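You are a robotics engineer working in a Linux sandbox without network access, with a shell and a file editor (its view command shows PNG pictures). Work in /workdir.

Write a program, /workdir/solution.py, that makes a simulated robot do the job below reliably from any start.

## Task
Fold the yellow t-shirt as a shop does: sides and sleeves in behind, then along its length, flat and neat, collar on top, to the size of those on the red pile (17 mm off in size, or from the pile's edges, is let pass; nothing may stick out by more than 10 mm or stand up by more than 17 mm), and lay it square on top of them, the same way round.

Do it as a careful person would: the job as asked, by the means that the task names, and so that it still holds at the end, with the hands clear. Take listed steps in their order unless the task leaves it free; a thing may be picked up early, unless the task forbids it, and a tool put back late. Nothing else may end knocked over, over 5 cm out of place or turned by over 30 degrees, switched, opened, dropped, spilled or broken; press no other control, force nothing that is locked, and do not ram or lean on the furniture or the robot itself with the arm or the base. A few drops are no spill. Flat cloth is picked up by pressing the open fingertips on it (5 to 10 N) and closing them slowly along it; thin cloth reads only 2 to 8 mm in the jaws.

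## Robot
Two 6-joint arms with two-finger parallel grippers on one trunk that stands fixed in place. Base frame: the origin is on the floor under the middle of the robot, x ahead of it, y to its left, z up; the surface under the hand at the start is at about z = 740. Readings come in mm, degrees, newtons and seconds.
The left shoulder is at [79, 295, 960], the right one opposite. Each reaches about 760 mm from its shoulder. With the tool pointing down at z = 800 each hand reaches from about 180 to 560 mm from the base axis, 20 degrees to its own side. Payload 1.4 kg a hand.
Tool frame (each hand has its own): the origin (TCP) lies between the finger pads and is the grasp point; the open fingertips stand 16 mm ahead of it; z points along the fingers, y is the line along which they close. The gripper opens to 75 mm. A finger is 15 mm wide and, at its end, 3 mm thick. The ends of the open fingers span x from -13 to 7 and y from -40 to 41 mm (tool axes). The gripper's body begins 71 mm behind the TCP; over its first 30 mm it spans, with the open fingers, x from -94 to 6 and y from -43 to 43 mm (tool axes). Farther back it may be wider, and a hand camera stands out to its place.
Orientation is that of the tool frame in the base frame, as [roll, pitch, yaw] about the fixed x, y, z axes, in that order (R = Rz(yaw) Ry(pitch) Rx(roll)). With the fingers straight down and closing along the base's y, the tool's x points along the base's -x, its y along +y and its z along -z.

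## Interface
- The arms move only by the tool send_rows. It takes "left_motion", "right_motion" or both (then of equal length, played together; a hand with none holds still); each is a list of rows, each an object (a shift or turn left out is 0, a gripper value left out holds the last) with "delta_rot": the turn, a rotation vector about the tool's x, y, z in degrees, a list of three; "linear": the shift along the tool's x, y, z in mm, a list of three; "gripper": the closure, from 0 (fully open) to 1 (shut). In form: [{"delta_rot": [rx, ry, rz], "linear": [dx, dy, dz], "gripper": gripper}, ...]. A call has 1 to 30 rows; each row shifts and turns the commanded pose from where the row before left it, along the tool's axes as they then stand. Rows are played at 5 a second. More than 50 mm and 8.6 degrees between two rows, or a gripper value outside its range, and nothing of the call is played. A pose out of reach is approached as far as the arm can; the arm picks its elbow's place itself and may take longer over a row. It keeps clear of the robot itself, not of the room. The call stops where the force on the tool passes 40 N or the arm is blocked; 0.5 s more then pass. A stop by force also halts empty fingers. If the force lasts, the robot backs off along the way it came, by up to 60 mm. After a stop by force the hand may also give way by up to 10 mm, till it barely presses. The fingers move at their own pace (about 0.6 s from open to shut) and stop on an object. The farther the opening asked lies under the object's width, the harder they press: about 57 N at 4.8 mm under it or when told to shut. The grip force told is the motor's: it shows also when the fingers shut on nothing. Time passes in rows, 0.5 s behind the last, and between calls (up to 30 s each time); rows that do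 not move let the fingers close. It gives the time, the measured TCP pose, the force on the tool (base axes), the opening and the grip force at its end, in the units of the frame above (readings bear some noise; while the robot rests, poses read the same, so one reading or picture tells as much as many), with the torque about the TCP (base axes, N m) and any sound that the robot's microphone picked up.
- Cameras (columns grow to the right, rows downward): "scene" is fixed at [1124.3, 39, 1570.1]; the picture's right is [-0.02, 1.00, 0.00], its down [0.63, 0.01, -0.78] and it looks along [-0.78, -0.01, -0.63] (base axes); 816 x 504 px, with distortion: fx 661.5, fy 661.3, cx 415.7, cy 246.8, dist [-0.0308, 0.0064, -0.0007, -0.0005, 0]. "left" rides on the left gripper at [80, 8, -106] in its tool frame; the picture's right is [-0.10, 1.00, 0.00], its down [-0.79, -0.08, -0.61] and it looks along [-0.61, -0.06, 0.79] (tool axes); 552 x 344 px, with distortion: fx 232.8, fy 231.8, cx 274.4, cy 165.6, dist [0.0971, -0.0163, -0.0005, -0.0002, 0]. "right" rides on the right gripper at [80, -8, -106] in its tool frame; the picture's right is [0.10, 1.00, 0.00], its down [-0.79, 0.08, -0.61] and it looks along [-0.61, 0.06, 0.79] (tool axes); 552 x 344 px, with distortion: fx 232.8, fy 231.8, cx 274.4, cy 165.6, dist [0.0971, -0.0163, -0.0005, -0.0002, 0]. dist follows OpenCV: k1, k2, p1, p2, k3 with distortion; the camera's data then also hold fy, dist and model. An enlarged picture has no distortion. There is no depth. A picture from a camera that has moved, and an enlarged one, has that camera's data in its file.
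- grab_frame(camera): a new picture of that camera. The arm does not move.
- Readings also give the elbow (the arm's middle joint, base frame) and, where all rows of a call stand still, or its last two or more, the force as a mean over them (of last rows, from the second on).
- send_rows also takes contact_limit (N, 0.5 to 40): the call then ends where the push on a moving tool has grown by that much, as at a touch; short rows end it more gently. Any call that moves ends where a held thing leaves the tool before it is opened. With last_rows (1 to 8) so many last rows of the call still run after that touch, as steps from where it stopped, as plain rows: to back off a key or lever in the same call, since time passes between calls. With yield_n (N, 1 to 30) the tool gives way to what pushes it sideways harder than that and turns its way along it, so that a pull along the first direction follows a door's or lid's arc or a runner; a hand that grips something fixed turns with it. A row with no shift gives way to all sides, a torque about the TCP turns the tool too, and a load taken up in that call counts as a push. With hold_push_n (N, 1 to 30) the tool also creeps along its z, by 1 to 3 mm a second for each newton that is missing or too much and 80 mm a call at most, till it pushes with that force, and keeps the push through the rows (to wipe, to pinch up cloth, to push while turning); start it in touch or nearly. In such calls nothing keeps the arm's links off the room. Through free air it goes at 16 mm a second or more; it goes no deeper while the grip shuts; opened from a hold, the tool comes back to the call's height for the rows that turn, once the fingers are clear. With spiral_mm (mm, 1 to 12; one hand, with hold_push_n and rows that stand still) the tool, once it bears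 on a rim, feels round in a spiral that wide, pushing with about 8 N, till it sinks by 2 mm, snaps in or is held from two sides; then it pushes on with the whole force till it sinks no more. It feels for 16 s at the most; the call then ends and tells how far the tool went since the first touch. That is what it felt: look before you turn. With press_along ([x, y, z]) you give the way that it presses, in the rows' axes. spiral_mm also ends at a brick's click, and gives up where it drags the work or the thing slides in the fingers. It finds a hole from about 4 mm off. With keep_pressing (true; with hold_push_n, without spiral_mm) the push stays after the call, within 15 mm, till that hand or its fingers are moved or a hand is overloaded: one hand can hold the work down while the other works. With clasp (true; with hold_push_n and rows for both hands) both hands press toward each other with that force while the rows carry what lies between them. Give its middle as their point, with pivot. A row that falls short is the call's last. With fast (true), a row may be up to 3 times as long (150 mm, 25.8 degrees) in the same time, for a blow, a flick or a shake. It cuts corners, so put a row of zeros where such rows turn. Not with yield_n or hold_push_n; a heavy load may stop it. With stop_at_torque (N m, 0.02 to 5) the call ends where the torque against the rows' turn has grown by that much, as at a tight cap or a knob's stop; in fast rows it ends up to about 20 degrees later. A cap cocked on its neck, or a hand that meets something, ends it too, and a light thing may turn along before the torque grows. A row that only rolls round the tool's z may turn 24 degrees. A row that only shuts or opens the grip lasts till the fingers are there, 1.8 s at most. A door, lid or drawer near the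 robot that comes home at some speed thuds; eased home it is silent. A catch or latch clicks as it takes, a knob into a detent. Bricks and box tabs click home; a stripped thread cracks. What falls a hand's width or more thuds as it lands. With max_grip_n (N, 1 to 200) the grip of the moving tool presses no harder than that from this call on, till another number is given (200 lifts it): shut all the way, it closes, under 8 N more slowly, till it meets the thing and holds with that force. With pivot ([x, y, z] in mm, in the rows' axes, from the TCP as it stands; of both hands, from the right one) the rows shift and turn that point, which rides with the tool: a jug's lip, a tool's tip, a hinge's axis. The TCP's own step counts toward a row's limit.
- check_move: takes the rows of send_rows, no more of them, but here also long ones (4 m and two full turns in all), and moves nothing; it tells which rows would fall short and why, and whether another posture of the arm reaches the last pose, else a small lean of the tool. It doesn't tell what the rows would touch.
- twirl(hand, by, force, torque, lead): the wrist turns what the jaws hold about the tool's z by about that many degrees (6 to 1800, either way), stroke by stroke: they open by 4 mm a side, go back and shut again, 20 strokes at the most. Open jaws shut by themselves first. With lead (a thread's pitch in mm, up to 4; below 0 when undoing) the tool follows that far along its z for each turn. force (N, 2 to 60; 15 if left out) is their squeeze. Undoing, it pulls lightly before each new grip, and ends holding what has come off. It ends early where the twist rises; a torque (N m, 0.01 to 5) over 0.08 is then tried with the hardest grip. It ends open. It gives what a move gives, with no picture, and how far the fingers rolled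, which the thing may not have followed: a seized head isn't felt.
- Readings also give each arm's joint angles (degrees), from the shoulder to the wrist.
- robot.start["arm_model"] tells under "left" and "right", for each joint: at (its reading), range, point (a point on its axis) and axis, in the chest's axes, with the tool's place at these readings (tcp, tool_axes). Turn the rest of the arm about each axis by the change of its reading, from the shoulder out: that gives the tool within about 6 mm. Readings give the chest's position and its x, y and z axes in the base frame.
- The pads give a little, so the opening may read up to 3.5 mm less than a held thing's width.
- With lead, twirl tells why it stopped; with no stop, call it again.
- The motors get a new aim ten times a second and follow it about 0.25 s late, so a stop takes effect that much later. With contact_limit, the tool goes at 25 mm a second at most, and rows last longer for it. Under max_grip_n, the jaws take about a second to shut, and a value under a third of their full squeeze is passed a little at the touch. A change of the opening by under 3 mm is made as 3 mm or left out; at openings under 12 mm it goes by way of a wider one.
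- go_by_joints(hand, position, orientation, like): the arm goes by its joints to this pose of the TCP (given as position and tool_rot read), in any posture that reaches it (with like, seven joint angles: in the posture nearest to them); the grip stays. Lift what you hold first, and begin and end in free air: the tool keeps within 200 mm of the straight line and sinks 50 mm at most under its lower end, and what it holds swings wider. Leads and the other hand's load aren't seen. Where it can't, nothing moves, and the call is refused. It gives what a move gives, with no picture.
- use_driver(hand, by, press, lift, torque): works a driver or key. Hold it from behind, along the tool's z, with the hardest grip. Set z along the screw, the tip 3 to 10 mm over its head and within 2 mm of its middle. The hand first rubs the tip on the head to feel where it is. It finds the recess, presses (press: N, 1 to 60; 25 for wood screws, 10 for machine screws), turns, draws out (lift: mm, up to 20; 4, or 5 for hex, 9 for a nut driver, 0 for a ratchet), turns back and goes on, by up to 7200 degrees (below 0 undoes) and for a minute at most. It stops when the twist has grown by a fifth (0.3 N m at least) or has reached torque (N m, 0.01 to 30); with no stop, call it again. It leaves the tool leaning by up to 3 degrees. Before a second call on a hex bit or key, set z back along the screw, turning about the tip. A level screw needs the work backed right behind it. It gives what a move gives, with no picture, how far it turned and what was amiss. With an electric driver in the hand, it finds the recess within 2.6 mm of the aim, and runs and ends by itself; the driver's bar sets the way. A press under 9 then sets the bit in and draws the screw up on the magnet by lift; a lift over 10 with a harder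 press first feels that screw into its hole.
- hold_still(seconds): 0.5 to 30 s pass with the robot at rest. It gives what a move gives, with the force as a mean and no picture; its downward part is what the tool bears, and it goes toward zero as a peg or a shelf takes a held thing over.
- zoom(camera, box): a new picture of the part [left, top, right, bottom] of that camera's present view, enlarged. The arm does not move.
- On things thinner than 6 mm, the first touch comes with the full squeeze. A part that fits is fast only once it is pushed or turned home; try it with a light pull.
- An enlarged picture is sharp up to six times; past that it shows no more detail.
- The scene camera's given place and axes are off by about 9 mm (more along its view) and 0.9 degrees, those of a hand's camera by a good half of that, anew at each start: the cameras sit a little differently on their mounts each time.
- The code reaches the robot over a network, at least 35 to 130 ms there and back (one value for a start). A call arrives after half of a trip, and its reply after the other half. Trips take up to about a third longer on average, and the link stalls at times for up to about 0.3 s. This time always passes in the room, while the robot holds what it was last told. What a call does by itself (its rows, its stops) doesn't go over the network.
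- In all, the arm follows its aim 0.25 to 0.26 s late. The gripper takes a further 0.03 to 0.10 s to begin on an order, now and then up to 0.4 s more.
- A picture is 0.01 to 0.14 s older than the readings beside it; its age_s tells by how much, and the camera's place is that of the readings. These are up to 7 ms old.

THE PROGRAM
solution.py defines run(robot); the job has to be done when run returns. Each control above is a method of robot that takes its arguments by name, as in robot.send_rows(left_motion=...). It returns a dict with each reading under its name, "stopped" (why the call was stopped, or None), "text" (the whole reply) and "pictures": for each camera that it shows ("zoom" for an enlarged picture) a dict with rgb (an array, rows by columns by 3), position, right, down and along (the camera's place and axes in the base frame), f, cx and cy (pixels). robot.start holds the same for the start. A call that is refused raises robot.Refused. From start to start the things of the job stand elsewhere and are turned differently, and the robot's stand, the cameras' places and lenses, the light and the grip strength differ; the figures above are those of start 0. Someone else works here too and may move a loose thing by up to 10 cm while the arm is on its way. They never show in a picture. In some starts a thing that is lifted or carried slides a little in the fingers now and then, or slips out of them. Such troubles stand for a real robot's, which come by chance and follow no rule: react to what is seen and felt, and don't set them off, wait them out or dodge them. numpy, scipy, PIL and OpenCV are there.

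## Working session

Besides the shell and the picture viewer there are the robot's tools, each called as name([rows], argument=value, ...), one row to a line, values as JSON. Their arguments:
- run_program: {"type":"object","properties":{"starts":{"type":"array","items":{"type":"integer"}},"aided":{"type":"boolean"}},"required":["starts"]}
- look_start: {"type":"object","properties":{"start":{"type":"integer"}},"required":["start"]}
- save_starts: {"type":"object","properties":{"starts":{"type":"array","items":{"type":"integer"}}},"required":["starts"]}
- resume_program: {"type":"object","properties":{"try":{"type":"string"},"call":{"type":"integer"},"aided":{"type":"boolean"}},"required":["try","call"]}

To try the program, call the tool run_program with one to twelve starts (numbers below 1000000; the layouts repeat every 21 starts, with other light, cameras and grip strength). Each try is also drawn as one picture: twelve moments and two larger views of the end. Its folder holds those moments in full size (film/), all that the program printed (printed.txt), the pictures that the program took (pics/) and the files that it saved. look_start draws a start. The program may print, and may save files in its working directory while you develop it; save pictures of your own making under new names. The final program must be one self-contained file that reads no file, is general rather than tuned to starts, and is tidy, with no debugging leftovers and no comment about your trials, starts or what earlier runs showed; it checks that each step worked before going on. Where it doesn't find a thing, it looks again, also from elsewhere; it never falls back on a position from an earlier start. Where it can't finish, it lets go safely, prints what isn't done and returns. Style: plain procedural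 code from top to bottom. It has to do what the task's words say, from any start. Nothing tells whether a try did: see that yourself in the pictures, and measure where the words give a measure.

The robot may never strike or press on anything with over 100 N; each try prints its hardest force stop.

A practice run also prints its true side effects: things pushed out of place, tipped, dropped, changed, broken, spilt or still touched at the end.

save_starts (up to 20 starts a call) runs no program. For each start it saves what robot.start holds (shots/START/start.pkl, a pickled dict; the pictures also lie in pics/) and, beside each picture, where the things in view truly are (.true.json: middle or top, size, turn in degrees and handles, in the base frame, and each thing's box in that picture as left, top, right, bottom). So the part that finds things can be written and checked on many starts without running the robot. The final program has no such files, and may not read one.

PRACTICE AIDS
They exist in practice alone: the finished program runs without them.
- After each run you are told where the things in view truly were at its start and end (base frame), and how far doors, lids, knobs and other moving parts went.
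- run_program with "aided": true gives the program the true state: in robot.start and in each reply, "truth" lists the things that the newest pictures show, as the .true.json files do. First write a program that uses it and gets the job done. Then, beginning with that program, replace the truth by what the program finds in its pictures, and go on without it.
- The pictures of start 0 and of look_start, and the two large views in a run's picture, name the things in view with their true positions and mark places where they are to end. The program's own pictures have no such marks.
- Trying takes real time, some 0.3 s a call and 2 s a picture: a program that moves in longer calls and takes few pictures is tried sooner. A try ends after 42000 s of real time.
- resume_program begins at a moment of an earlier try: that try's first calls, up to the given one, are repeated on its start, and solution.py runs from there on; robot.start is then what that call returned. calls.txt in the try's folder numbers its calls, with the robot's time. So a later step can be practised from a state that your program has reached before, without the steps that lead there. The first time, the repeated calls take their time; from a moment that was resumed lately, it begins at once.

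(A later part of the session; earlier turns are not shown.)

```bash
cd /workdir/dev; cat parts/p6_pile.py; cat t_lost.py; cat mock.py
```

```text
# ---------------------------------------------------------------- onto the pile

HIGHEST = PILE_HEIGHT / 2 + 17                           # above the pile, for any part of the pack
BITE = 9.0                                               # a pinch so near the pack's edge takes all its layers
ALL_LAYERS = 4.4                                         # the least opening at which the jaws hold them all
# Places on the pack's rim by which it can be nudged, in halves of its size.
NUDGE_GRIPS = np.array([[-1, y] for y in (-0.75, -0.4, 0, 0.4, 0.75)] + [[x, y] for x in (-0.5, -0.1, 0.35) for y in (-1, 1)])


def find_pack(bot, pose, level):
    """Look at the folded shirt, which should lie on a level near a pose; gives it with its pose and its size."""
    seen = find_shirt(bot, to_table(pose, corners_of(bot.pile.size + 40)), level + 12 - bot.table_z)
    pack = whole_thickness(bot, seen, 1, level)
    pose, size = measure_folded(pack, pose[2])
    dev_folded(bot, pack, pose, size)  #DEV
    widening = 5 if level == bot.table_z else 0
    if off_box(size + [0, widening] - bot.pile.size, np.array([-45, -23]), np.array([28, 20])) > 0:
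        raise Spoilt("the shirt is not folded to the pile's size")
    return pack, pose, size


def tow_grips(bot, poses):
    """Where packs at these poses have to be pinched, in their own frame, so that they follow straight to the pile."""
    ahead, aside = from_table(bot.pile.pose, poses[:, :2]).T
    return np.c_[-5 - 60 * ahead / np.maximum(np.abs(aside), 1), -np.sign(aside) * (bot.pile.size[1] / 2 - BITE)]


def tow_cost(bot, poses):
    """Roughly how hard it is to draw packs at these poses onto the pile. They should lie beside it, a little ahead."""
    grips = tow_grips(bot, poses)
    starts, ends = moved(poses, grips[:, :1], grips[:, 1:])[:, :2], to_table(bot.pile.pose, grips)
    reach = np.min([ease(pinching_room(bot, hand, starts, poses[:, 2] + 90) + 15, 735 - length(ends - bot.arms[hand].root[:2]))
                    for hand in HANDS], 0)
    gap = np.abs(from_table(bot.pile.pose, poses[:, :2])[:, 1]) - bot.pile.size[1]
    return reach + ((grips[:, 0] + 40) / 20) ** 2 + ((gap - 55) / 50) ** 2 + (wrap(poses[:, 2] - bot.pile.pose[2]) / 5) ** 2


def plan_tow(bot, pose, grip, dip):
    """The move by which a hand draws the pack up onto the pile, with the pinched side lifted clear of the pile's edge.

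    The outer finger dips to the table to get under the lowest layer. The pack creeps after the hand, which is allowed for.
    Where the robot's platform juts out over the pile, the pack is kept low enough to pass under it.
    """
    start, end = to_table(pose, grip), to_table(bot.pile.pose, grip - [0, 7 * np.sign(grip[1])])
    total = max(length(end - start), 170)
    gone = np.r_[0, 0, np.linspace(15, total - 50, 6), total - np.array([31, 19, 7, 0])]
    heights = np.r_[-PILE_HEIGHT, -17, np.interp(gone[2:-4], [15, 55, 110, total - 50], [12, 42, 72, 85]), 81, 64, 42, 14]
    if off_platform(to_table(bot.pile.pose, corners_of(bot.pile.size))).min() < 10:
        heights = np.minimum(heights, PLATFORM[0, 2] - bot.pile.top - 6)
    track = at_height(start + np.outer(gone / total, end - start), bot.pile.top + heights)
    turns = wrap(bot.pile.pose[2] - pose[2]) * gone / total
    move = easiest(plan_move(bot, {hand: track}, {hand: pose[2] + 90 * np.sign(grip[1])}, turns, (12, 8), dip=dip) for hand in HANDS)
    move.kind, move.force, move.follows, move.trim, move.grip = "tow", 9.0, np.eye(2), onto_marks, grip
    move.strain += 0.7 * tow_cost(bot, pose[None])[0]
    return move


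def tow_onto_pile(bot, pose):
    """Bring the pack, which lies near this pose, beside the pile and then onto it; gives where on it it was pinched."""
    find_pile(bot)
    misses = 0
    for _ in range(8):
        pack, pose, size = find_pack(bot, pose, bot.table_z)
        pose = moved(pose, max(bot.pile.size[0] - size[0], 0) / 2)       # a collar that is turned up falls back on the way

        def plan_at(at):
            grip = grips_near(pack, pose, tow_grips(bot, at[None]) * [1, 1.3], BITE + 4 + 6 * misses)[0]
            move = plan_tow(bot, at, grip, 13 + 2 * misses)
            move.opening, move.thinnest = min(54 + 10 * misses, FULL_OPENING), ALL_LAYERS - 0.3 * misses
            return move

        move, goal = try_move(bot, pack, pose, (0, lambda poses: tow_cost(bot, poses), plan_at))
        if move:
            return move.grip
        misses, pose = misses + (move is False), goal
        if misses > 3:
            break
    raise Spoilt("the folded shirt is not on the pile")


def plan_nudge(bot, pack, pose, size, slack, failed):
    """The short pull at its rim, away from the grips that failed, that brings the pack most nearly square on the pile; None if none helps.

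    Drawn at a grip, the pack turns as a trailer does, once the slack is taken up.
    """
    corners = corners_of(size)
    wanted = from_table(pose, to_table(bot.pile.pose, corners)) - corners
    pulls = np.mgrid[-70:71:2, -70:71:2].reshape(2, -1).T.astype(float)
    options = []
    for grip, place in zip(grips_near(pack, pose, size / 2 * NUDGE_GRIPS, BITE), NUDGE_GRIPS):
        turns = (grip[0] * pulls[:, 1] - grip[1] * pulls[:, 0]) / (85 ** 2 + length(grip) ** 2)
        left = wanted - pulls[:, None] - turns[:, None, None] * ((corners - grip)[:, ::-1] * [-1, 1])
        errors = np.sqrt((left ** 2).sum(-1).mean(1)) + 1000 * (unit(pulls) @ unit(grip) < 0.2)
        options.append((errors.min(), grip, pulls[errors.argmin()], 0 if place[0] == -1 else 90))
    useful = (0.93 if off_corners(bot, pose, size) > 15 else 0.8) * np.sqrt((wanted ** 2).sum(1).mean())
    for error, grip, pull, across in sorted(options, key=lambda option: option[0]):
        start, end = to_table(pose, [grip, grip + pull + slack * unit(pull)])
        if error < useful and off_pile(bot, start) < -8 and off_platform(start) > 30 and all(length(grip - other) > 25 for other in failed):
            move = plan_draw(bot, [start], [end], bot.pile.top, pose[2] + across, wrap(bot.pile.pose[2] - pose[2]))
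            move.kind, move.opening, move.trim, move.grip = "nudge", 46.0, onto_marks, grip
            dev_say("nudge", grip, pull, "left %.1f" % error, "strain %.1f" % move.strain)  #DEV
            if move.strain < 2 * EASY:
                return move


def heights_of(bot, pack, pose):
    """Points of the pack on the pile with their heights above it: where the pattern of the cloth agrees between the views."""
    def blur(layers, width):
        return ndimage.gaussian_filter(layers, (0, width, width)[-layers.ndim:])

    grid = to_table(pose, np.moveaxis(np.mgrid[-130:131:2, -110:111:2], 0, -1))
    places = np.array([view.told[0] for view in pack.views])
    views = [view for i, view in enumerate(pack.views) if (length(places[:i] - places[i]) > 60).all()]
    lights = [np.log(view.rgb[..., :2].mean(-1, dtype=np.float32) + 4) for view in views]
    levels, agreement = np.arange(0, 71, 2.0), []
    for z in levels:
        points = at_height(grid, bot.pile.top + z).astype(np.float32)
        seen = np.array([seen_at(bot, view, view.masks, points)[..., 1] > 127 for view in views], np.float32)
        light = seen * [seen_at(bot, view, light, points) for view, light in zip(views, lights)]
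        pattern = seen * (blur(light, 0.7) / (blur(seen, 0.7) + 1e-6) - blur(light, 3) / (blur(seen, 3) + 1e-6))
        pattern /= np.sqrt(blur(pattern ** 2, 5) + 1e-5)
        agreement.append(blur(pattern.sum(0) ** 2 - (pattern ** 2).sum(0), 5) / (blur(seen.sum(0) ** 2 - seen.sum(0), 5) + 0.5))
    heights = levels[np.argmax(agreement, 0)]
    rival = np.max(agreement, 0, where=np.abs(levels[:, None, None] - heights) > 15, initial=0)
    sure = (np.max(agreement, 0) > np.maximum(rival + 0.12, 0.4)) & (map_value(pack.distance, grid) < -8)
    patches, _ = ndimage.label(sure & (ndimage.morphological_gradient(heights, 3) < 9))
    kept = (patches > 0) & (np.bincount(patches.ravel())[patches] > 400) & ~np.isin(patches, patches[heights > levels[-1] - 9])
    return at_height(grid[kept], heights[kept])


def pat(bot, place):
    """Press the half-open fingertips on the pack near a place, with both well inside its rim."""
    x, y = from_table(bot.pile.pose, place)
    jaws = 90 if bot.pile.size[0] / 2 - abs(x) < bot.pile.size[1] / 2 - abs(y) else 0
    inside = bot.pile.size / 2 - 20 - 15 * heading(jaws)
    tip = at_height(to_table(bot.pile.pose, np.clip([x, y], -inside, inside)), bot.pile.top + 4)
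    options = []
    for hand, arm in bot.arms.items():
        tools = stance_tools(arm, tip, STANCES)
        q = joints_for(arm, tip + [0, 0, 1] * (np.abs(tools[:, 2, :2]) @ [7, 20])[:, None], tools)
        cost = (strain(bot, hand, q, arm_balls(bot.arms[OTHER[hand]], PARKED)) + 3 * (1 + tools[:, 2, 2]) + 12 * tools[:, 2, 1] ** 2
                + (wrap(bearing(tools[..., 1]) - bot.pile.pose[2] - jaws, 180) / 25) ** 2)
        options.append((cost.min(), hand, q[cost.argmin()]))
    cost, hand, q = min(options, key=lambda option: option[0])
    ways = cost < 3 * EASY and come_down(bot, {hand: [q]}, (45, 12), 40)
    dev_say("PAT", from_table(bot.pile.pose, place), hand, "cost %.1f" % cost, "lean %.0f" % np.degrees(np.arccos(-tip_pose(bot.arms[hand], q)[1][2, 2])))  #DEV
    if ways:
        play(bot, {hand: ways[hand] + [q] + [pushing(bot.arms[hand], q, [0, 0, -force]) for force in (3, 6, 6)]}, speed=200)
        regain_aim(bot)
        play(bot, backed_off(bot, {hand: joints_now(bot, hand)}, (1, 40, 110)), speed=np.array([200, 200, 400]))


def places_to_pat(points, pinched):
    """The highest few of these points of the pack, where they stand up, and those of the pinched places that aren't near them."""
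    points, places = points[points[:, 2] > HIGHEST - 6], []
    while len(points) and len(places) < 3:
        top = points[points[:, 2] >= points[:, 2].max() - 2, :2]
        places.append(top[length(top - top.mean(0)).argmin()])
        points = points[length(points[:, :2] - places[-1]) > 50]
    for place in pinched:
        if all(length(place - other) > 35 for other in places):
            places.append(place)
    return places


def off_corners(bot, pose, size):
    """How far the corners of a pack lie from those of the pile, at the most along or across it."""
    return np.abs(from_table(bot.pile.pose, to_table(pose, corners_of(size))) - corners_of(bot.pile.size)).max()


def faults_of(bot, pack, pose, size, points):
    """By how much the pack on the pile, of whose top these points are known, goes beyond each limit; below 0 within it."""
    corners = from_table(bot.pile.pose, to_table(pose, corners_of(size)))  #DEV
    red = np.all([colour_map(bot, pack.views, 2, z) for z in (bot.table_z + 5, bot.pile.top)], 0) & (pack.distance > 22)
    collar = shows_front(bot, pack, moved(pose, size[0] / 2 - 4), bot.pile.top + 15, True)
    dev_verdict(bot, pack, pose, size, points, corners, red)  #DEV
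    rim = from_table(pose, pack.outline)
    return {"it is not of the pile's size": max(np.abs(size - bot.pile.size - [6, 2]).max() - 14, (np.ptp(rim, axis=0) - bot.pile.size).max() / 4 - 6),
            "it is not square on the pile": max(off_corners(bot, pose, size) - 17, red.sum() / 50 - 8),
            "cloth sticks out": 1.5 * (off_box(rim, -size / 2, size / 2).max() - 10),
            "cloth stands up": np.sort(np.r_[np.zeros(20), points[:, 2]])[-20] - HIGHEST - 3,
            "the collar is not on top": -np.inf if collar else np.inf}


def tidy_on_pile(bot, grip):
    """Nudge the pack till it lies square on the pile, and pat it flat, also along the side of this grip; gives its faults as they then are."""
    pinched, failed, nudges, pats = [grip, np.r_[40, grip[1]], *mirrored([bot.pile.size[0] / 2 - 15, 64])], [], 0, 0
    while True:
        pack, pose, size = find_pack(bot, bot.pile.pose, bot.pile.top)
        off = np.abs(from_table(bot.pile.pose, to_table(pose, corners_of(size))) - corners_of(size)).max()
        dev_say("ON PILE", from_table(bot.pile.pose, pose[:2]), "turn %.1f" % wrap(pose[2] - bot.pile.pose[2]), "size", size, "off %.1f" % off)  #DEV
        move = off > 7 and off_corners(bot, pose, size) > 13 and nudges < 6 and plan_nudge(bot, pack, pose, size, 6 + 2 * nudges, failed)
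        if move:
            failed += [] if carry_out(bot, move) else [move.grip]
            pinched, nudges = [move.grip] + pinched, nudges + 1
            continue
        points = heights_of(bot, pack, pose)
        dev_heights(bot, pose, points)  #DEV
        places = places_to_pat(points if pats < 2 else points[:0], [to_table(pose, grip) for grip in pinched])
        if not places:
            return faults_of(bot, pack, pose, size, points)
        for place in places:
            pat(bot, place)
        pinched, pats = [], pats + 1
import mock,lib,io,contextlib
from lib import *
# lose the left grip in the fourth row of the first length fold and of a side fold
PLAY=lib.play; C=mock.CARRY; st=SimpleNamespace(kind=None,done=set(),n=0)
def carry(bot,move):
    st.kind,st.n=move.kind,0; r=C(bot,move); return r
def play(bot,paths,openings=(),speed=220.):
    if st.kind in('side','length','hem','ends') and st.kind not in st.done and not len(openings) and len(paths)==2 and len(paths['left'])>6:
        st.done.add(st.kind); PLAY(bot,{h:p[:2] for h,p in paths.items()}); bot.robot.w['left']=0.; bot.reply=bot.robot.reply(); print('LOSING',st.kind); return False
    r=PLAY(bot,paths,openings,speed)
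    if st.kind in st.done and st.n<3 and bot.robot.w['left']==0: st.n+=1; print('BACK',{h:tip_now(bot,h) for h in paths})
    return r
lib.play=play; mock.CARRY=carry
with contextlib.redirect_stdout(io.StringIO()) as f: r=mock.one(8,False)
print(r); print('\n'.join(l[:200] for l in f.getvalue().split('\n') if l.startswith(('LOSING','BACK','MOVE side','MOVE length','MOVE ends'))))
"""Kinematic mock: the cloth does what is meant."""
import sys,io,contextlib,os; os.environ['OPENBLAS_NUM_THREADS']='1'
import lib
from lib import *
from t_feas import fake,blob,lay as LAY
S=pickle.load(open('/workdir/dev/setA.pkl','rb'))
diag=shape_of(np.unpackbits(S[45]['patch']).reshape(MAP_SHAPE)>0).outline
a,b=diag[diag[:,1].argmax()],diag[diag[:,1].argmin()]
DIAG=from_table(np.r_[(a+b)/2,bearing(a-b)+90],diag)   # cuff at +y
class Robot:
    Refused=RuntimeError; truth=[]; n=0
    def __init__(s):
        s.pose={h:tip_pose(AS_TOLD[h],PARKED) for h in HANDS}; s.pose={h:(t+T@TIP_TO_TCP,T) for h,(t,T) in s.pose.items()}; s.w=dict.fromkeys(HANDS,75.); s.gap=1e3; s.low=1e3; s.rows=0; s.calls=0
    def note(s,*a,**k): pass
    def reply(s):
        d=dict(stopped=None,text='',time_s=s.rows*0.2+s.calls*0.6)
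        for h,(p,T) in s.pose.items(): d[h+'_position']=p; d[h+'_tool_rot']=Rotation.from_matrix(T).as_euler('xyz',degrees=True); d[h+'_gripper_width']=s.w[h]
        return d
    def send_rows(s,fast=False,**k):
        s.calls+=1
        for i in range(len(next(iter(k.values())))):
            for key,rows in k.items():
                h=key[:-7]; p,T=s.pose[h]; r=rows[i]; s.pose[h]=p+T@r['linear'],T@twist(r['delta_rot'])
                assert length(np.array(r['linear']))<=(150 if fast else 50) and length(np.array(r['delta_rot']))<=(25.8 if fast else 8.6)
                if 'gripper' in r: s.w[h]=max(3,75*(1-r['gripper']))
            B=[arm_balls(AS_TOLD[h],read_joints(s.reply(),h)) for h in HANDS]; g=room_between(*B); l=min(room_around(x,740) for x in B); s.rows+=1
            who='<'.join(f.name for f in traceback.extract_stack()[-4:-2][::-1])+f'[{i}]'
            if l<-12 and 'let_go' in who: print('LOW',l,i,[(read_joints(s.reply(),h),tip_pose(AS_TOLD[h],read_joints(s.reply(),h))[0]) for h in HANDS])
            if g<s.gap: s.gap,s.gw=g,who
            if l<s.low and 'pinch' not in who: s.low,s.lw=l,who+('P' if min(room_around(x,0) for x in B)<=l else 'T')
        return s.reply()
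def one(start,face):
    bot=fake(start); bot.began=time.time(); bot.robot=R=Robot(); bot.reply=R.reply(); bot.aim={h:PARKED.copy() for h in HANDS}; bot.aim_lost=set(); lib.DEV.peeks=False
    lib.onto_line=lambda bot,marks,*a:{h:np.zeros(3) for h in marks}
    W=SimpleNamespace(poly=np.array(LAY[start]['yellow'][:2])+110*heading(np.arange(0,360,40.)),face=face,pose=None,log=[],pat=0,tug=TUG,fold=set())
    LO={h:lookouts(h) for h in HANDS}; rng=np.random.default_rng(start)
    def find_shirt(bot,near=None,height=3):
        travel(bot,{h:LO[h][rng.integers(2000)] for h in HANDS},75); return blob(W.poly)
    lib.find_shirt=find_shirt; lib.survey=lambda b:0; lib.find_pile=lambda b:0; lib.shows_front=lambda b,s,p,l,f=0:W.face; lib.whole_thickness=lambda b,seen,c,l:seen; lib.heights_of=lambda b,p,q:np.array([[*to_table(q,[100,20]),45.]]*30 if not W.pat else np.zeros((0,3))); lib.faults_of=lambda *a:{'ok':-9}; lib.dev_heights=lambda *a:0
    def log(kind,move):
        if len(W.log)>30: raise GiveUp('long')
        W.log.append(f"{kind}{'' if W.pose is None else '@%.0f'%wrap(W.pose[2])}:{move.strain:.0f}"+(f'!gap{R.gap:.0f}:{R.gw}' if R.gap<19 else '')+(f'!low{R.low:.0f}:{R.lw}' if R.low<-3 else '')); R.gap=R.low=1e3
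    def carry(bot,move):
        W.cur=None; CARRY(bot,move); tips=[tip_pose(bot.arms[h],p[[0,-3]])[0][:,:2] for h,p in move.paths.items()]; k=move.kind
        if k=='line': W.poly=to_table(move.lay,[[15,0],[-200,70],[-480,0],[-200,-70]]); W.pose=None
        if k in('ends','shoulders'): side=np.sign(from_table(move.lay,tips[0][1])[1])
        if k=='ends': W.poly=to_table(move.lay,DIAG*[1,side])
        if k=='shoulders': W.pose=moved(move.lay,50+rng.normal()*5,rng.normal()*5,rng.normal()*2); W.own=SHIRT_CORNERS.copy(); W.face=W.face==(side>0)
        if k=='shoulders' and W.tug and not W.face: W.own[:,0]-=30*(W.own[:,0]>-80); W.tug-=1
        if k=='tug': W.own=SHIRT_CORNERS.copy()
        if k=='side':
            g=from_table(W.pose,tips[0][0]); sd=np.sign(g[1]); parts=[0,1] if len(tips)==2 else [int(g[0]<-300)]; W.fold|={(sd,p) for p in parts}; k+='%+d'%sd+('' if len(parts)==2 else 'sh'[parts[0]])
            def half(sd):
                f=[(sd,p) in W.fold for p in (0,1)]; H=HALF_SHIRT
                return np.vstack([H[:3],[[-18,90]]]+([[[-173,90]]] if f[0] else [H[3:8]])+([[[-430,90]]] if f[1] else [H[8:9]])+[H[9:]])*[1,sd]
            W.own=np.vstack([half(1),half(-1)[::-1]])
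        if k=='hem': 
            side=np.sign(from_table(move.lay,tips[0][1])[1]); W.pose=moved(move.lay,-417,rng.normal()*5,180+rng.normal()*2); W.own=SHIRT_CORNERS.copy(); W.face=W.face!=(move.side>0)
        if len(tips)==1 and k in('length','tug'): log('1:',move)
        if k=='length': W.pose=pack_after(bot,moved(W.pose,-215)); W.own=corners_of(bot.pile.size)
        if k=='tow': k+='(%.0f,%.0f,%.0f)'%(*from_table(bot.pile.pose,W.pose[:2]),wrap(W.pose[2]-bot.pile.pose[2])); W.pose=moved(bot.pile.pose,*rng.normal(size=3)*[9,9,4])
        if k=='nudge': W.pose=bot.pile.pose
        if W.pose is not None: W.poly=to_table(W.pose,W.own)
        log(k,move); return True
    def sl(bot,move):
        SLIDE(bot,move)
        if W.cur is None or getattr(move,'draw',0): log('DRAW',move); return True
        if W.pose is None: W.poly=to_table(move.goal,from_table(W.cur,W.poly)); log('REACH',move); return True
        W.pose=np.r_[move.goal[:2]+(W.pose[:2]-W.cur[:2])@turn(2,move.goal[2]-W.cur[2])[:2,:2].T,move.goal[2]+W.pose[2]-W.cur[2]]; W.poly=to_table(W.pose,W.own); log('SLIDE',move); return True
    def mw(bot,shirt,pose,*a): W.cur=pose; return MW(bot,shirt,pose,*a)
    lib.carry_out=carry; lib.slide=sl; lib.plan_way=mw
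    def pat_(bot,*a):
        PAT(bot,*a); W.pat+=1; log('pat',SimpleNamespace(strain=0))
    lib.pat=pat_
    def spoilt(bot,r,n):
        if max(r.values())>0: raise GiveUp('spoilt '+str(r))
    lib.dev_spoilt=spoilt; t=time.process_time()
    try: lib.do_job(bot)
    except GiveUp as e: W.log.append('FAIL '+str(e))
    except Exception: W.log.append('ERR '+traceback.format_exc())
    return f"{start} {'up' if face else 'dn'} {time.process_time()-t:.0f}s T{R.reply()['time_s']:.0f} "+' '.join(W.log)
CARRY,SLIDE,MW,PAT=lib.carry_out,lib.slide,lib.plan_way,lib.pat; TUG=int(os.environ.get('TUG',0))
def quiet(a):
    with contextlib.redirect_stdout(io.StringIO()) as f: r=one(*a)
    open(f'/tmp/mock_{a[0]}_{a[1]}.txt','w').write(f.getvalue()); return r
if __name__=='__main__':
    from multiprocessing import Pool
    jobs=[(int(a.rstrip('ud')),f) for a in sys.argv[1:] for f in {'u':[True],'d':[False]}.get(a[-1],[True,False])]
    with Pool(2) as p:
        for r in p.imap(quiet,jobs): print(r,flush=True)
```

```bash
cd /workdir/dev; ls /workdir/runs | tail -3; ls /workdir/runs/035* | head -30; cat ed1.py; cat build.py; cat t_feas.py | head -40
```

```text
035_start808954
035_start831474
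035_start87051
/workdir/runs/035_start164377:
calls.txt
film
film.png
pics
printed.txt
solution.py

/workdir/runs/035_start175757:
calls.txt
film
film.png
pics
printed.txt
solution.py

/workdir/runs/035_start227012:
calls.txt
film
film.png
pics
printed.txt
solution.py

/workdir/runs/035_start251662:
calls.txt
film
film.png
pics
printed.txt
import re
def sub(f,a,b,n=1):
    p=f'/workdir/dev/parts/{f}.py'; s=open(p).read(); assert s.count(a)>=1 and (n==0 or s.count(a)==n),(f,a,s.count(a)); open(p,'w').write(s.replace(a,b))
def between_(f,a,b,new):
    p=f'/workdir/dev/parts/{f}.py'; s=open(p).read(); i=s.index(a); j=s.index(b,i) if b else len(s); open(p,'w').write(s[:i]+new+s[j:])
"""build.py [dev|final]"""
import glob,sys,re
src='\n\n'.join(open(f).read() for f in sorted(glob.glob('/workdir/dev/parts/p*.py')))
rec=open('/workdir/dev/rec.py').read(); rec=rec[rec.index('import time'):rec.index('def load')]
dev=src+'\n\n'+rec+open('/workdir/dev/hooks.py').read()
open('/workdir/dev/lib.py','w').write(dev)
if sys.argv[1:]==['dev']: open('/workdir/solution.py','w').write(dev)
if sys.argv[1:]==['final']: open('/workdir/solution.py','w').write(''.join(l for l in src.splitlines(True) if not l.rstrip().endswith('#DEV')))
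from dbg import *
import pickle
lay=pickle.load(open('/workdir/dev/layouts.pkl','rb'))
def fake(s):
    t=lay[s]['red'][0] if lay[s]['red'] else dict(centre=[720,-101],yaw=-45)
    return SimpleNamespace(arms=AS_TOLD,table=lay[s]['table'],table_z=740.,fold_back=True,pile=SimpleNamespace(pose=np.r_[t['centre'][:2],t['yaw']+90.],size=np.array([224.5,186]),top=782.))
def blob(tips):
    p=np.zeros(MAP_SHAPE,'u1'); cv2.fillPoly(p,[np.round((np.array(tips)-MAP_ORIGIN)/CELL)[:,::-1].astype(np.int32)],1); return shape_of(p>0)
def show(n,m): print(f' {n}:',None if m is None else f'{getattr(m,"lay","")} c{getattr(m,"cost",0):.1f} s{m.strain:.1f}',end=';')
if __name__=='__main__':
  for s in map(int,sys.argv[1:]):
    bot=fake(s); t=time.time(); print(s,end=' ')
    m=plan_draw_out(bot,(np.array(lay[s]['yellow'][:2],float),0.)); show('draw',m)
    if not m: print(); continue
    o=to_table(m.lay,[[15,0],[-200,90],[-480,0],[-200,-90]]); m=plan_by_ends(bot,blob(o),o[[0,2]]); show('ends',m)
    if not m: print(); continue
    o=to_table(m.lay,np.array([[0,255],[0,-255],[-300,-125]])*[1,m.side])
    for face in (True,False):
      for bot.fold_back in (True,False):
        h=plan_by_side(bot,blob(o),o[[2,1]],1,face); show(f'\n     side up={face} back={bot.fold_back}',h)
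        if h and face==(h.side==1):
            pose=h.pose; print(' pose',pose,end='')
            for sg in ([h.side] if h.folds else [1,-1]):
                show('sl',plan_pull(bot,[(to_table(pose,CUFF_GRIP*[1,sg]),pose[2]+90)],[to_table(pose,[-143,-17*sg])]))
            show('len',plan_pull(bot,[(to_table(pose,[-416,0]),pose[2])],[to_table(pose,[-40,0])]))
            show('len2',plan_pull(bot,[(to_table(pose,[-416,y]),pose[2]) for y in(68,-68)],[to_table(pose,[-40,y]) for y in (68,-68)]))
            show('carry',plan_onto_pile(bot,np.r_[to_table(pose,[-222,0]),pose[2]],True,np.r_[to_table(bot.pile.pose,[-110,0]),bot.pile.pose[2]]))
    print('  t',round(time.time()-t),flush=True)
```

```bash
cd /workdir/dev; cat parts/p2_sight.py
```

```text
# ---------------------------------------------------------------- cameras

TABLE_TINT = np.array([0.175, 0.125])                    # log green over red, and over blue
# What the open and the shut gripper hide in the left hand's picture; the right hand's is its mirror image.
GRIPPER_OUTLINE = np.array([[205, 128], [228, 135], [228, 272], [268, 272], [272, 240], [328, 240], [316, 135],
                            [340, 118], [385, 175], [455, 225], [508, 288], [462, 344], [120, 344], [58, 280],
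                            [110, 220], [170, 178]])
SHUT_OUTLINE = np.array([[255, 122], [294, 122], [355, 205], [415, 255], [450, 344], [99, 344], [134, 255], [190, 205]])
FINGERTIPS = np.array([[1.5, -39.5, 0], [1.5, 39.5, 0]])  # from the tip, with the gripper open
# Expected errors of an arm, in the order of arm_model, and their spread.
ARM_ERRORS = np.r_[np.zeros(6), 0, 0.05, 0.05, 0.3, 0.2, 0.2, 0, 0.1, 0.1, 0.1, 0.1, 0.15, np.zeros(9), 0, -0.9]
ARM_SPREAD = np.r_[[0.35] * 3, 2.5, 2, 2.5, 1e-3, 0.03, 0.04, 0.12, 0.15, 0.1, 1e-3, [0.05] * 5, [4] * 3, [0.35] * 3,
                   [20] * 3, 0.25, 0.3]
MID_POSTURE = np.array([0.0, 30, 105, 45, 90, 0])        # here the readings place the tip best
SCENE_SPREAD = np.r_[[7.0] * 3, [0.7] * 3]


def gripper_mask(hand, shut=False):
    x, y = (SHUT_OUTLINE if shut else GRIPPER_OUTLINE).T
    return cv2.fillPoly(np.zeros((344, 552), np.uint8), [np.c_[x if hand == "left" else 549 - x, y]], 1) > 0


def tints(rgb):
    level = np.log(cv2.GaussianBlur(rgb.astype(np.float32), (0, 0), 0.7) + 4)
    return level[..., 1] - level[..., 0], level[..., 1] - level[..., 2], np.exp(level[..., 1])


def colour_cast(rgb):
    """A camera's cast, judged by the green of the table."""
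    over_red, over_blue, light = tints(rgb)
    table = (over_red + over_blue > 0.2) & (over_red > 0.06) & (over_blue > 0) & (light > 70)
    if table.sum() < 500:
        return np.zeros(2)
    return np.array([np.median(over_red[table]), np.median(over_blue[table])]) - TABLE_TINT


def colour_masks(rgb, cast):
    """Three layers: where a picture shows the table, the yellow shirt and the red shirts."""
    over_red, over_blue, light = tints(rgb)
    over_red, over_blue = over_red - cast[0], over_blue - cast[1]
    table = (over_red + over_blue > 0.16) & (over_red > -0.01) & (over_blue > 0.02) & (over_blue < 0.33) & (light > 45)
    yellow = (over_blue >= 0.33) & (over_red > -0.08 - 0.3 * over_blue) & (over_red < 0.1)
    red = (over_red < -0.25) & (over_blue < 0.12)
    return np.dstack([table, yellow, red]).astype(np.uint8) * 255


def rays(lens, pixels):
    """Directions, in the camera's axes, in which these pixels look."""
    matrix = np.array([[lens["f"], 0, lens["cx"]], [0, lens.get("fy", lens["f"]), lens["cy"]], [0, 0, 1]])
    flat = cv2.undistortPoints(np.asarray(pixels, float).reshape(-1, 1, 2), matrix,
                               np.asarray(lens.get("dist", np.zeros(5)), float))
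    return unit(at_height(flat[:, 0], 1.0))


def pixels_of(lens, points):
    """Where points, given in the camera's axes, show in its picture."""
    x, y = (np.clip(points[..., i] / np.maximum(points[..., 2], 1e-3), -3, 3) for i in (0, 1))
    k1, k2, p1, p2 = (float(k) for k in lens.get("dist", np.zeros(5))[:4])
    r2 = np.minimum(x * x + y * y, 3)
    bulge = 1 + k1 * r2 + k2 * r2 * r2
    return np.stack([lens["cx"] + lens["f"] * (x * bulge + 2 * p1 * x * y + p2 * (r2 + 2 * x * x)),
                     lens["cy"] + lens.get("fy", lens["f"]) * (y * bulge + p1 * (r2 + 2 * y * y) + 2 * p2 * x * y)], -1)


def on_level(place, directions, z):
    return (place + directions * (z - place[2]) / np.minimum(directions[..., 2:], -1e-3))[..., :2]


def told_pose(picture):
    axes = np.c_[picture["right"], picture["down"], picture["along"]]
    return np.array(picture["position"], float), Rotation.from_matrix(axes).as_matrix()


def table_rim(lens, table, hidden):
    """Short stretches of the table's rim in a picture, each as the rays to its two ends."""
    _, labels, stats, _ = cv2.connectedComponentsWithStats(cv2.morphologyEx(table, cv2.MORPH_OPEN, disk(2)))
    table = ((stats[:, 4] > 1500)[labels] & (labels > 0)).astype(np.uint8)
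    contours = [c[:, 0] for c in cv2.findContours(table, cv2.RETR_EXTERNAL, cv2.CHAIN_APPROX_NONE)[0]]
    if not contours:
        return np.zeros((0, 2, 3))
    usable = np.pad(~hidden[4:-4, 4:-4], 4)
    ends = [rays(lens, ndimage.gaussian_filter1d(c.astype(float), 2, axis=0, mode="wrap")[::12]) for c in contours]
    flat = [(e[:, :2] / e[:, 2:] * lens["f"]).astype(np.float32) for e in ends]
    hull = cv2.convexHull(np.vstack(flat))
    stretches = []
    for contour, end, points in zip(contours, ends, flat):
        good = usable[contour[::12, 1], contour[::12, 0]] & [cv2.pointPolygonTest(hull, p.tolist(), True) < 4 for p in points]
        stretches.append(np.stack([end[:-1], end[1:]], 1)[good[:-1] & good[1:]])
    return np.vstack(stretches)


def fingertip_pixels(bot, hand):
    """Where the open fingertips show: the tops of what stays dark in all of a hand's pictures. NaN if unclear."""
    place, axes = bot.mounts[hand]
    found = np.full((2, 2), np.nan)
    for finger, (x, y) in enumerate(pixels_of(bot.lenses[hand], (FINGERTIPS - place) @ axes).astype(int)):
        light = np.percentile([view.rgb[y - 24:y + 24, x - 28:x + 28, 1] for view in bot.views if view.camera == hand], 75, 0)
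        labels, _ = ndimage.label(light < (np.median(light[:8]) + np.percentile(light[-8:], 15)) / 2)
        rows, columns = np.nonzero((labels > 0) & (labels == labels[-1, light[-1].argmin()]))
        if len(rows) > 20 and rows[0] > 0:
            found[finger] = x - 28 + columns[:5].mean(), y - 24.5 + rows[:5].mean()
    return found


def whole_view(bot, camera, picture):
    """A camera's whole picture, with its colours sorted and the marks in it that serve to calibrate."""
    lens = {key: picture[key] for key in ("f", "fy", "cx", "cy", "dist") if key in picture}
    view = SimpleNamespace(camera=camera, lens=lens, rgb=picture["rgb"], told=told_pose(picture), nudge=np.zeros(3),
                           masks=colour_masks(picture["rgb"], bot.casts[camera]))
    hidden = np.zeros(view.rgb.shape[:2], bool)
    if camera in HANDS:
        hidden = gripper_mask(camera, bot.reply[camera + "_gripper_width"] < 25)
        view.q = read_joints(bot.reply, camera)
        view.torques = weight_torques(AS_TOLD[camera], view.q)
    view.rim = table_rim(view.lens, view.masks[..., 0].copy(), hidden)
    view.masks[hidden] = 0
    return view


def snap(bot, camera):
    return whole_view(bot, camera, bot.robot.grab_frame(camera=camera)["pictures"][camera])


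def camera_pose(bot, view, arm=None):
    """The true place and axes of the camera that took a view."""
    if view.camera not in HANDS:
        return view.told[0] + bot.scene_errors[:3], view.told[1] @ twist(bot.scene_errors[3:] + view.nudge)
    arm = arm or bot.arms[view.camera]
    tip, tool = tip_pose(arm, view.q + joint_error(arm, view.torques))
    place, axes = bot.mounts[view.camera]
    return tip + tool @ (place + arm.camera_shift), tool @ axes @ twist(arm.camera_turn + view.nudge)


# ---------------------------------------------------------------- calibration on the table's rim

# Postures, the same for both arms, that work every joint while the cameras see the table.
SURVEY = np.array([[-45.0, -5, 135, 10, 120, -105], [-25, 30, 40, 55, 65, -105], [15, 35, 60, 75, 65, -90],
                   [25, 10, 35, 80, 85, -80], [0, 30, 75, 50, 60, -60], [-50, 25, 95, 80, 45, -30],
                   [35, -15, 75, 75, 65, -35], [20, 0, 90, 70, 55, 5], [30, -15, 105, 80, 100, 40],
                   [10, 50, 40, 60, 110, 70]])[::-1]


def rim_on_table(bot, view):
    """Middles and outward bearings of a view's stretches of rim."""
    place, axes = camera_pose(bot, view)
    ends = on_level(place, view.rim @ axes.T, bot.table_z)
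    return ends.mean(1), bearing(ends[:, 1] - ends[:, 0]) - 90


def rim_sides(bot, view):
    return np.round((rim_on_table(bot, view)[1] - bot.table[0]) / 90).astype(int) % 4


def guess_table(bot):
    """The table as its turn and the distances of its four edges from the origin."""
    middles, outward = (np.concatenate(x) for x in zip(*(rim_on_table(bot, view) for view in bot.views)))
    middles, outward = middles[length(middles) < 1600], outward[length(middles) < 1600]
    if len(middles) < 40:
        raise GiveUp("the table's edges were not found")
    angle = max(range(-45, 45), key=lambda a: np.exp(-(wrap(outward - a, 90) / 5) ** 2).sum())
    reaches = []
    for side in angle + 90 * np.arange(4):
        along = np.abs(wrap(outward - side)) < 15
        reaches.append(np.median(middles[along] @ heading(side)) if along.sum() > 5 else 3000.0)
    bot.table = np.array([angle] + reaches)


def rim_misfit(place, axes, rim, sides, table, table_z):
    """By what angle, in radians, rays to the rim from cameras at these places miss the table's edges."""
    outward = table[0] + 90 * sides
    normals = unit(np.cross(at_height(heading(outward) * table[1 + sides, None], table_z) - place, at_height(heading(outward + 90), 0)))
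    return ((axes @ rim[..., None])[..., 0] * normals).sum(1)


def calibrate(bot, tolerances):
    """Fit the errors of both arms and all cameras, and the table's place, to the rim and fingertips seen so far."""
    spread = np.r_[ARM_SPREAD, ARM_SPREAD, SCENE_SPREAD, 20, [300] * 4, 1.5]
    expected = np.r_[ARM_ERRORS, ARM_ERRORS, np.zeros(6), bot.table, TABLE_HEIGHT]
    owned = {"left": np.arange(29), "right": np.arange(29, 58), "scene": np.arange(58, 64)}
    x = np.r_[bot.errors, bot.table, bot.table_z]

    def misfit(x, camera):
        views = [view for view in bot.views if view.camera == camera]
        errors, firm = x[owned[camera]], []
        if camera in HANDS:
            arm, (place, axes) = arm_model(camera, errors), bot.mounts[camera]
            fingertips = pixels_of(bot.lenses[camera], (FINGERTIPS - place - arm.camera_shift) @ axes @ twist(arm.camera_turn))
            off_reading = tip_pose(arm, as_true(arm, MID_POSTURE))[0] - tip_pose(AS_TOLD[camera], MID_POSTURE)[0]
            firm = np.r_[np.nan_to_num(fingertips - bot.fingertips[camera]).ravel(), off_reading / 3]
            places, turns = camera_pose(bot, SimpleNamespace(camera=camera, nudge=0, q=np.array([view.q for view in views]),
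                                                             torques=np.array([view.torques for view in views])), arm)
        else:
            places, turns = (np.array([views[0].told[0] + errors[:3]]), np.array([views[0].told[1] @ twist(errors[3:])]))
        owner = np.repeat(np.arange(len(views)), [len(view.rim) for view in views])
        rim = np.vstack([view.rim[:, 0] for view in views])
        return np.r_[rim_misfit(places[owner], turns[owner], rim, sides[camera], x[64:69], x[69]) * views[0].lens["f"], firm]

    for tolerance in tolerances:
        sides = {camera: np.concatenate([rim_sides(bot, view) for view in bot.views if view.camera == camera]) for camera in owned}
        normal, gradient = np.eye(len(x)), (x - expected) / spread
        for camera, own in owned.items():
            now = misfit(x, camera)
            slopes = np.zeros((len(now), len(x)))
            for column in np.r_[own, 64:70]:
                slopes[:, column] = (misfit(x + 1e-4 * spread * (np.arange(len(x)) == column), camera) - now) / 1e-4
            weights = 0.5 / tolerance ** 2 / (1 + (now / tolerance) ** 2) ** 2
            weights[len(sides[camera]):] = 1 / (1 + (now[len(sides[camera]):] / 15) ** 2)
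            normal += slopes.T * weights @ slopes
            gradient += slopes.T * weights @ now
        x = x - spread * np.linalg.solve(normal, gradient)
        set_errors(bot, x[:64])
        bot.table, bot.table_z = x[64:69], x[69]


def set_errors(bot, errors):
    bot.errors, bot.scene_errors = errors, errors[58:]
    bot.arms = {"left": arm_model("left", errors[:29]), "right": arm_model("right", errors[29:58])}


def settle_view(bot, view):
    """Take out what play in the joints has left of a single view's error."""
    sides = rim_sides(bot, view)

    def misfit(nudge):
        view.nudge = nudge
        return np.r_[rim_misfit(*camera_pose(bot, view), view.rim[:, 0], sides, bot.table, bot.table_z) * view.lens["f"], nudge / 0.2]

    view.nudge = least_squares(misfit, np.zeros(3), loss="cauchy", f_scale=1.5, max_nfev=12).x


def table_room(bot, points):
    """How far points lie inside the table's rim."""
    return (bot.table[1:] - points @ heading(bot.table[0] + 90 * np.arange(4)).T).min(-1)


def wake(robot):
    """All that the program knows about the robot, set up from the start's readings."""
    start = robot.start
    bot = SimpleNamespace(robot=robot, reply=start, aim={hand: read_joints(start, hand) for hand in HANDS}, aim_lost=set(),
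                          began=time.time(), table=None, table_z=TABLE_HEIGHT, pile=None, mounts={}, lenses={}, fingertips={},
                          casts={camera: colour_cast(picture["rgb"]) for camera, picture in start["pictures"].items()})
    set_errors(bot, np.r_[ARM_ERRORS, ARM_ERRORS, np.zeros(6)])
    for hand in HANDS:
        tip, tool = tip_pose(AS_TOLD[hand], bot.aim[hand])
        place, axes = told_pose(start["pictures"][hand])
        bot.mounts[hand] = tool.T @ (place - tip), tool.T @ axes
        bot.lenses[hand] = start["pictures"][hand]
    bot.views = [whole_view(bot, camera, picture) for camera, picture in start["pictures"].items()]
    bot.lookouts = {hand: lookouts(hand) for hand in HANDS}
    return bot


def survey(bot):
    for posture in SURVEY:
        travel(bot, {hand: posture for hand in HANDS}, FULL_OPENING)
        bot.views += [snap(bot, hand) for hand in HANDS]
    bot.fingertips = {hand: fingertip_pixels(bot, hand) for hand in HANDS}
    guess_table(bot)
    calibrate(bot, (20, 12, 7, 4, 2, 1.2, 1))


# ---------------------------------------------------------------- the table seen from above

CELL = 2.0
MAP_ORIGIN = np.array([-200.0, -900.0])
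MAP_SHAPE = (600, 900)


def map_points(cells):
    return MAP_ORIGIN + CELL * np.asarray(cells, float)


def map_value(layer, points):
    return ndimage.map_coordinates(layer, np.moveaxis((points - MAP_ORIGIN) / CELL, -1, 0), order=1, output=float, mode="nearest")


def lookouts(hand):
    """Postures from which a hand can look, high above the table and on its own side of the robot."""
    q = np.random.default_rng(0).uniform([-75, -30, 30, 30, 35, -110], [45, 60, 130, 82, 145, 110], (12000, 6))
    balls = arm_balls(AS_TOLD[hand], q)
    tip, tool = tip_pose(AS_TOLD[hand], q)
    return q[(room_around(balls, 930) > 10) & (tip[:, 2] > 930) & ((SIDE[hand] * balls[..., 1] - BALL_RADII).min(1) > 20)
             & (SIDE[hand] * tip[:, 1] > 60) & (balls[:, 5:, 0].min(1) > 90) & (tool[:, 2, 2] < -0.6)][:2500]


def in_sight(place, points):
    """Whether points can be seen from a place: neither at a grazing angle nor behind the robot's platform."""
    sight = points - place
    seen = -sight[..., 2] > 0.42 * length(sight)
    for z in np.linspace(*PLATFORM[:, 2], 3):
        crossing = place[..., :2] + sight[..., :2] * (z - place[..., 2:]) / sight[..., 2:]
        seen &= ((crossing < PLATFORM[0, :2] - 6) | (crossing > PLATFORM[1, :2] + 6)).any(-1)
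    return seen


def sight_quality(bot, hand, postures, points):
    """How well a hand's camera sees each point from each posture: 0 for not at all, 1 for straight from above."""
    tip, tool = tip_pose(bot.arms[hand], postures)
    place = tip + tool @ bot.mounts[hand][0]
    sight = points - place[:, None]
    clear = np.pad(~ndimage.binary_dilation(gripper_mask(hand), iterations=5)[10:-10, 10:-10], 10)
    x, y = np.moveaxis(np.clip(pixels_of(bot.lenses[hand], sight @ (tool @ bot.mounts[hand][1])), 0, [551, 343]).astype(int), -1, 0)
    seen = clear[y, x] & in_sight(place[:, None], points)
    return seen * (0.3 + 0.7 * (sight[..., 2] / length(sight)) ** 2)


def look_at(bot, points, views, hands=HANDS):
    """New views of places on the table, from the postures that add most to the given views.

    Gives none where these already show the places about as well as they can be seen.
    """
    points = at_height(points[np.linspace(0, len(points) - 1, 120).astype(int)], bot.table_z)
    quality = {hand: sight_quality(bot, hand, bot.lookouts[hand], points) for hand in hands}
    covered = {hand: np.zeros(len(points)) for hand in HANDS}
    for view in views:
        if view.camera in HANDS:
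            seen = sight_quality(bot, view.camera, as_true(bot.arms[view.camera], view.q)[None], points)[0]
            covered[view.camera] = np.maximum(covered[view.camera], seen)
    best = np.max([quality[hand].max(0) for hand in hands], 0)
    if len(views) > 3 and (np.maximum(*covered.values()) < 0.78 * best).sum() < 2:
        return []
    goals = {}
    for hand in sorted(hands, key=lambda h: -quality[h].sum(1).max()):
        gain = (np.maximum(quality[hand] - np.maximum(*covered.values()), 0) ** 1.5
                + 0.1 * np.maximum(quality[hand] - covered[hand], 0) + 0.02 * quality[hand]).sum(1)
        goals[hand] = bot.lookouts[hand][gain.argmax()]
        covered[hand] = np.maximum(covered[hand], quality[hand][gain.argmax()])
    travel(bot, goals, FULL_OPENING)
    if hands == HANDS:
        regain_aim(bot)
    new = [snap(bot, hand) for hand in hands]
    if len(bot.views) < 50 and hands == HANDS:
        bot.views += new
        calibrate(bot, (1,))
    for view in new:
        settle_view(bot, view)
    return new


def seen_at(bot, view, layer, points):
    """What a layer of a view shows at a grid of points in space; 0 outside the picture."""
    place, axes = camera_pose(bot, view)
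    pixels = pixels_of(view.lens, (points - place.astype(np.float32)) @ axes.astype(np.float32))
    return cv2.remap(layer, pixels.astype(np.float32), None, cv2.INTER_LINEAR)


def colour_map(bot, views, colour, z):
    """The largest patch at height z that some view shows in a colour (1 yellow, 2 red) and none shows as bare.

    The far scene camera counts only where the hands' cameras show nothing.
    """
    points = at_height(map_points(np.moveaxis(np.indices(MAP_SHAPE), 0, -1)), z).astype(np.float32)
    near, far = np.zeros((2,) + MAP_SHAPE + (3,), bool)
    for view in views:
        shows = seen_at(bot, view, view.masks, points) > [230, 127, 127]
        shows &= in_sight(camera_pose(bot, view)[0].astype(np.float32), points)[..., None]
        (near if view.camera in HANDS else far)[shows] = True
    shown = np.where(cv2.morphologyEx(near.any(-1).astype(np.uint8), cv2.MORPH_CLOSE, disk(12))[..., None], near, far)
    bare = shown[..., 0] | (shown[..., 2] if colour == 1 and z > bot.pile.top else False)
    patch = shown[..., colour] & ~bare & (table_room(bot, points[..., :2]) > (12 if colour == 2 else -8))
    patch = cv2.morphologyEx(patch.astype(np.uint8), cv2.MORPH_CLOSE, disk(1))
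    labels, count = ndimage.label(cv2.morphologyEx(patch, cv2.MORPH_OPEN, disk(1)))
    largest = 1 + np.argmax(np.bincount(labels.ravel(), minlength=2)[1:])
    return ndimage.binary_fill_holes(labels == largest)


def outline_of(patch):
    """The rim of a patch as points 4 mm apart, counter-clockwise."""
    contour = max(cv2.findContours(patch.astype(np.uint8), cv2.RETR_EXTERNAL, cv2.CHAIN_APPROX_NONE)[0], key=len)
    ring = map_points(ndimage.gaussian_filter1d(contour[:, 0, ::-1].astype(float), 1.3, axis=0, mode="wrap"))
    along = np.r_[0, np.cumsum(length(np.diff(ring, axis=0)))]
    return np.stack([np.interp(np.arange(0, along[-1], 4.0), along, x) for x in ring.T], 1)


def shape_of(patch):
    """A patch with its outline, its cells and a map of the distance from it (below 0 inside)."""
    inside, outside = (cv2.distanceTransform(x.astype(np.uint8), cv2.DIST_L2, 5) for x in (patch, ~patch))
    return SimpleNamespace(patch=patch, outline=outline_of(patch), points=map_points(np.argwhere(patch)),
                           distance=CELL * np.where(patch, 0.5 - inside, outside - 0.5))


def find_patch(bot, colour, z, near, name):
    """Look for a coloured thing round the points `near`, or all over the table; look again till it is seen whole."""
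    everywhere = np.mgrid[100:800:35, -750:750:35].reshape(2, -1).T.astype(float)
    everywhere = everywhere[table_room(bot, everywhere) > 0]
    views, shape = [], None
    for _ in range(6):
        new = look_at(bot, everywhere if near is None else near, views)
        if not new:
            break
        views += new if views else [snap(bot, "scene")] + new
        patch = colour_map(bot, views, colour, z)
        shape = shape_of(patch) if patch.sum() * CELL ** 2 > 8000 else None
        near = None if shape is None else map_points(np.argwhere(np.abs(shape.distance - 10) < 15))
    if shape is None:
        raise GiveUp(f"the {name} was not found")
    shape.views = views
    return shape
```

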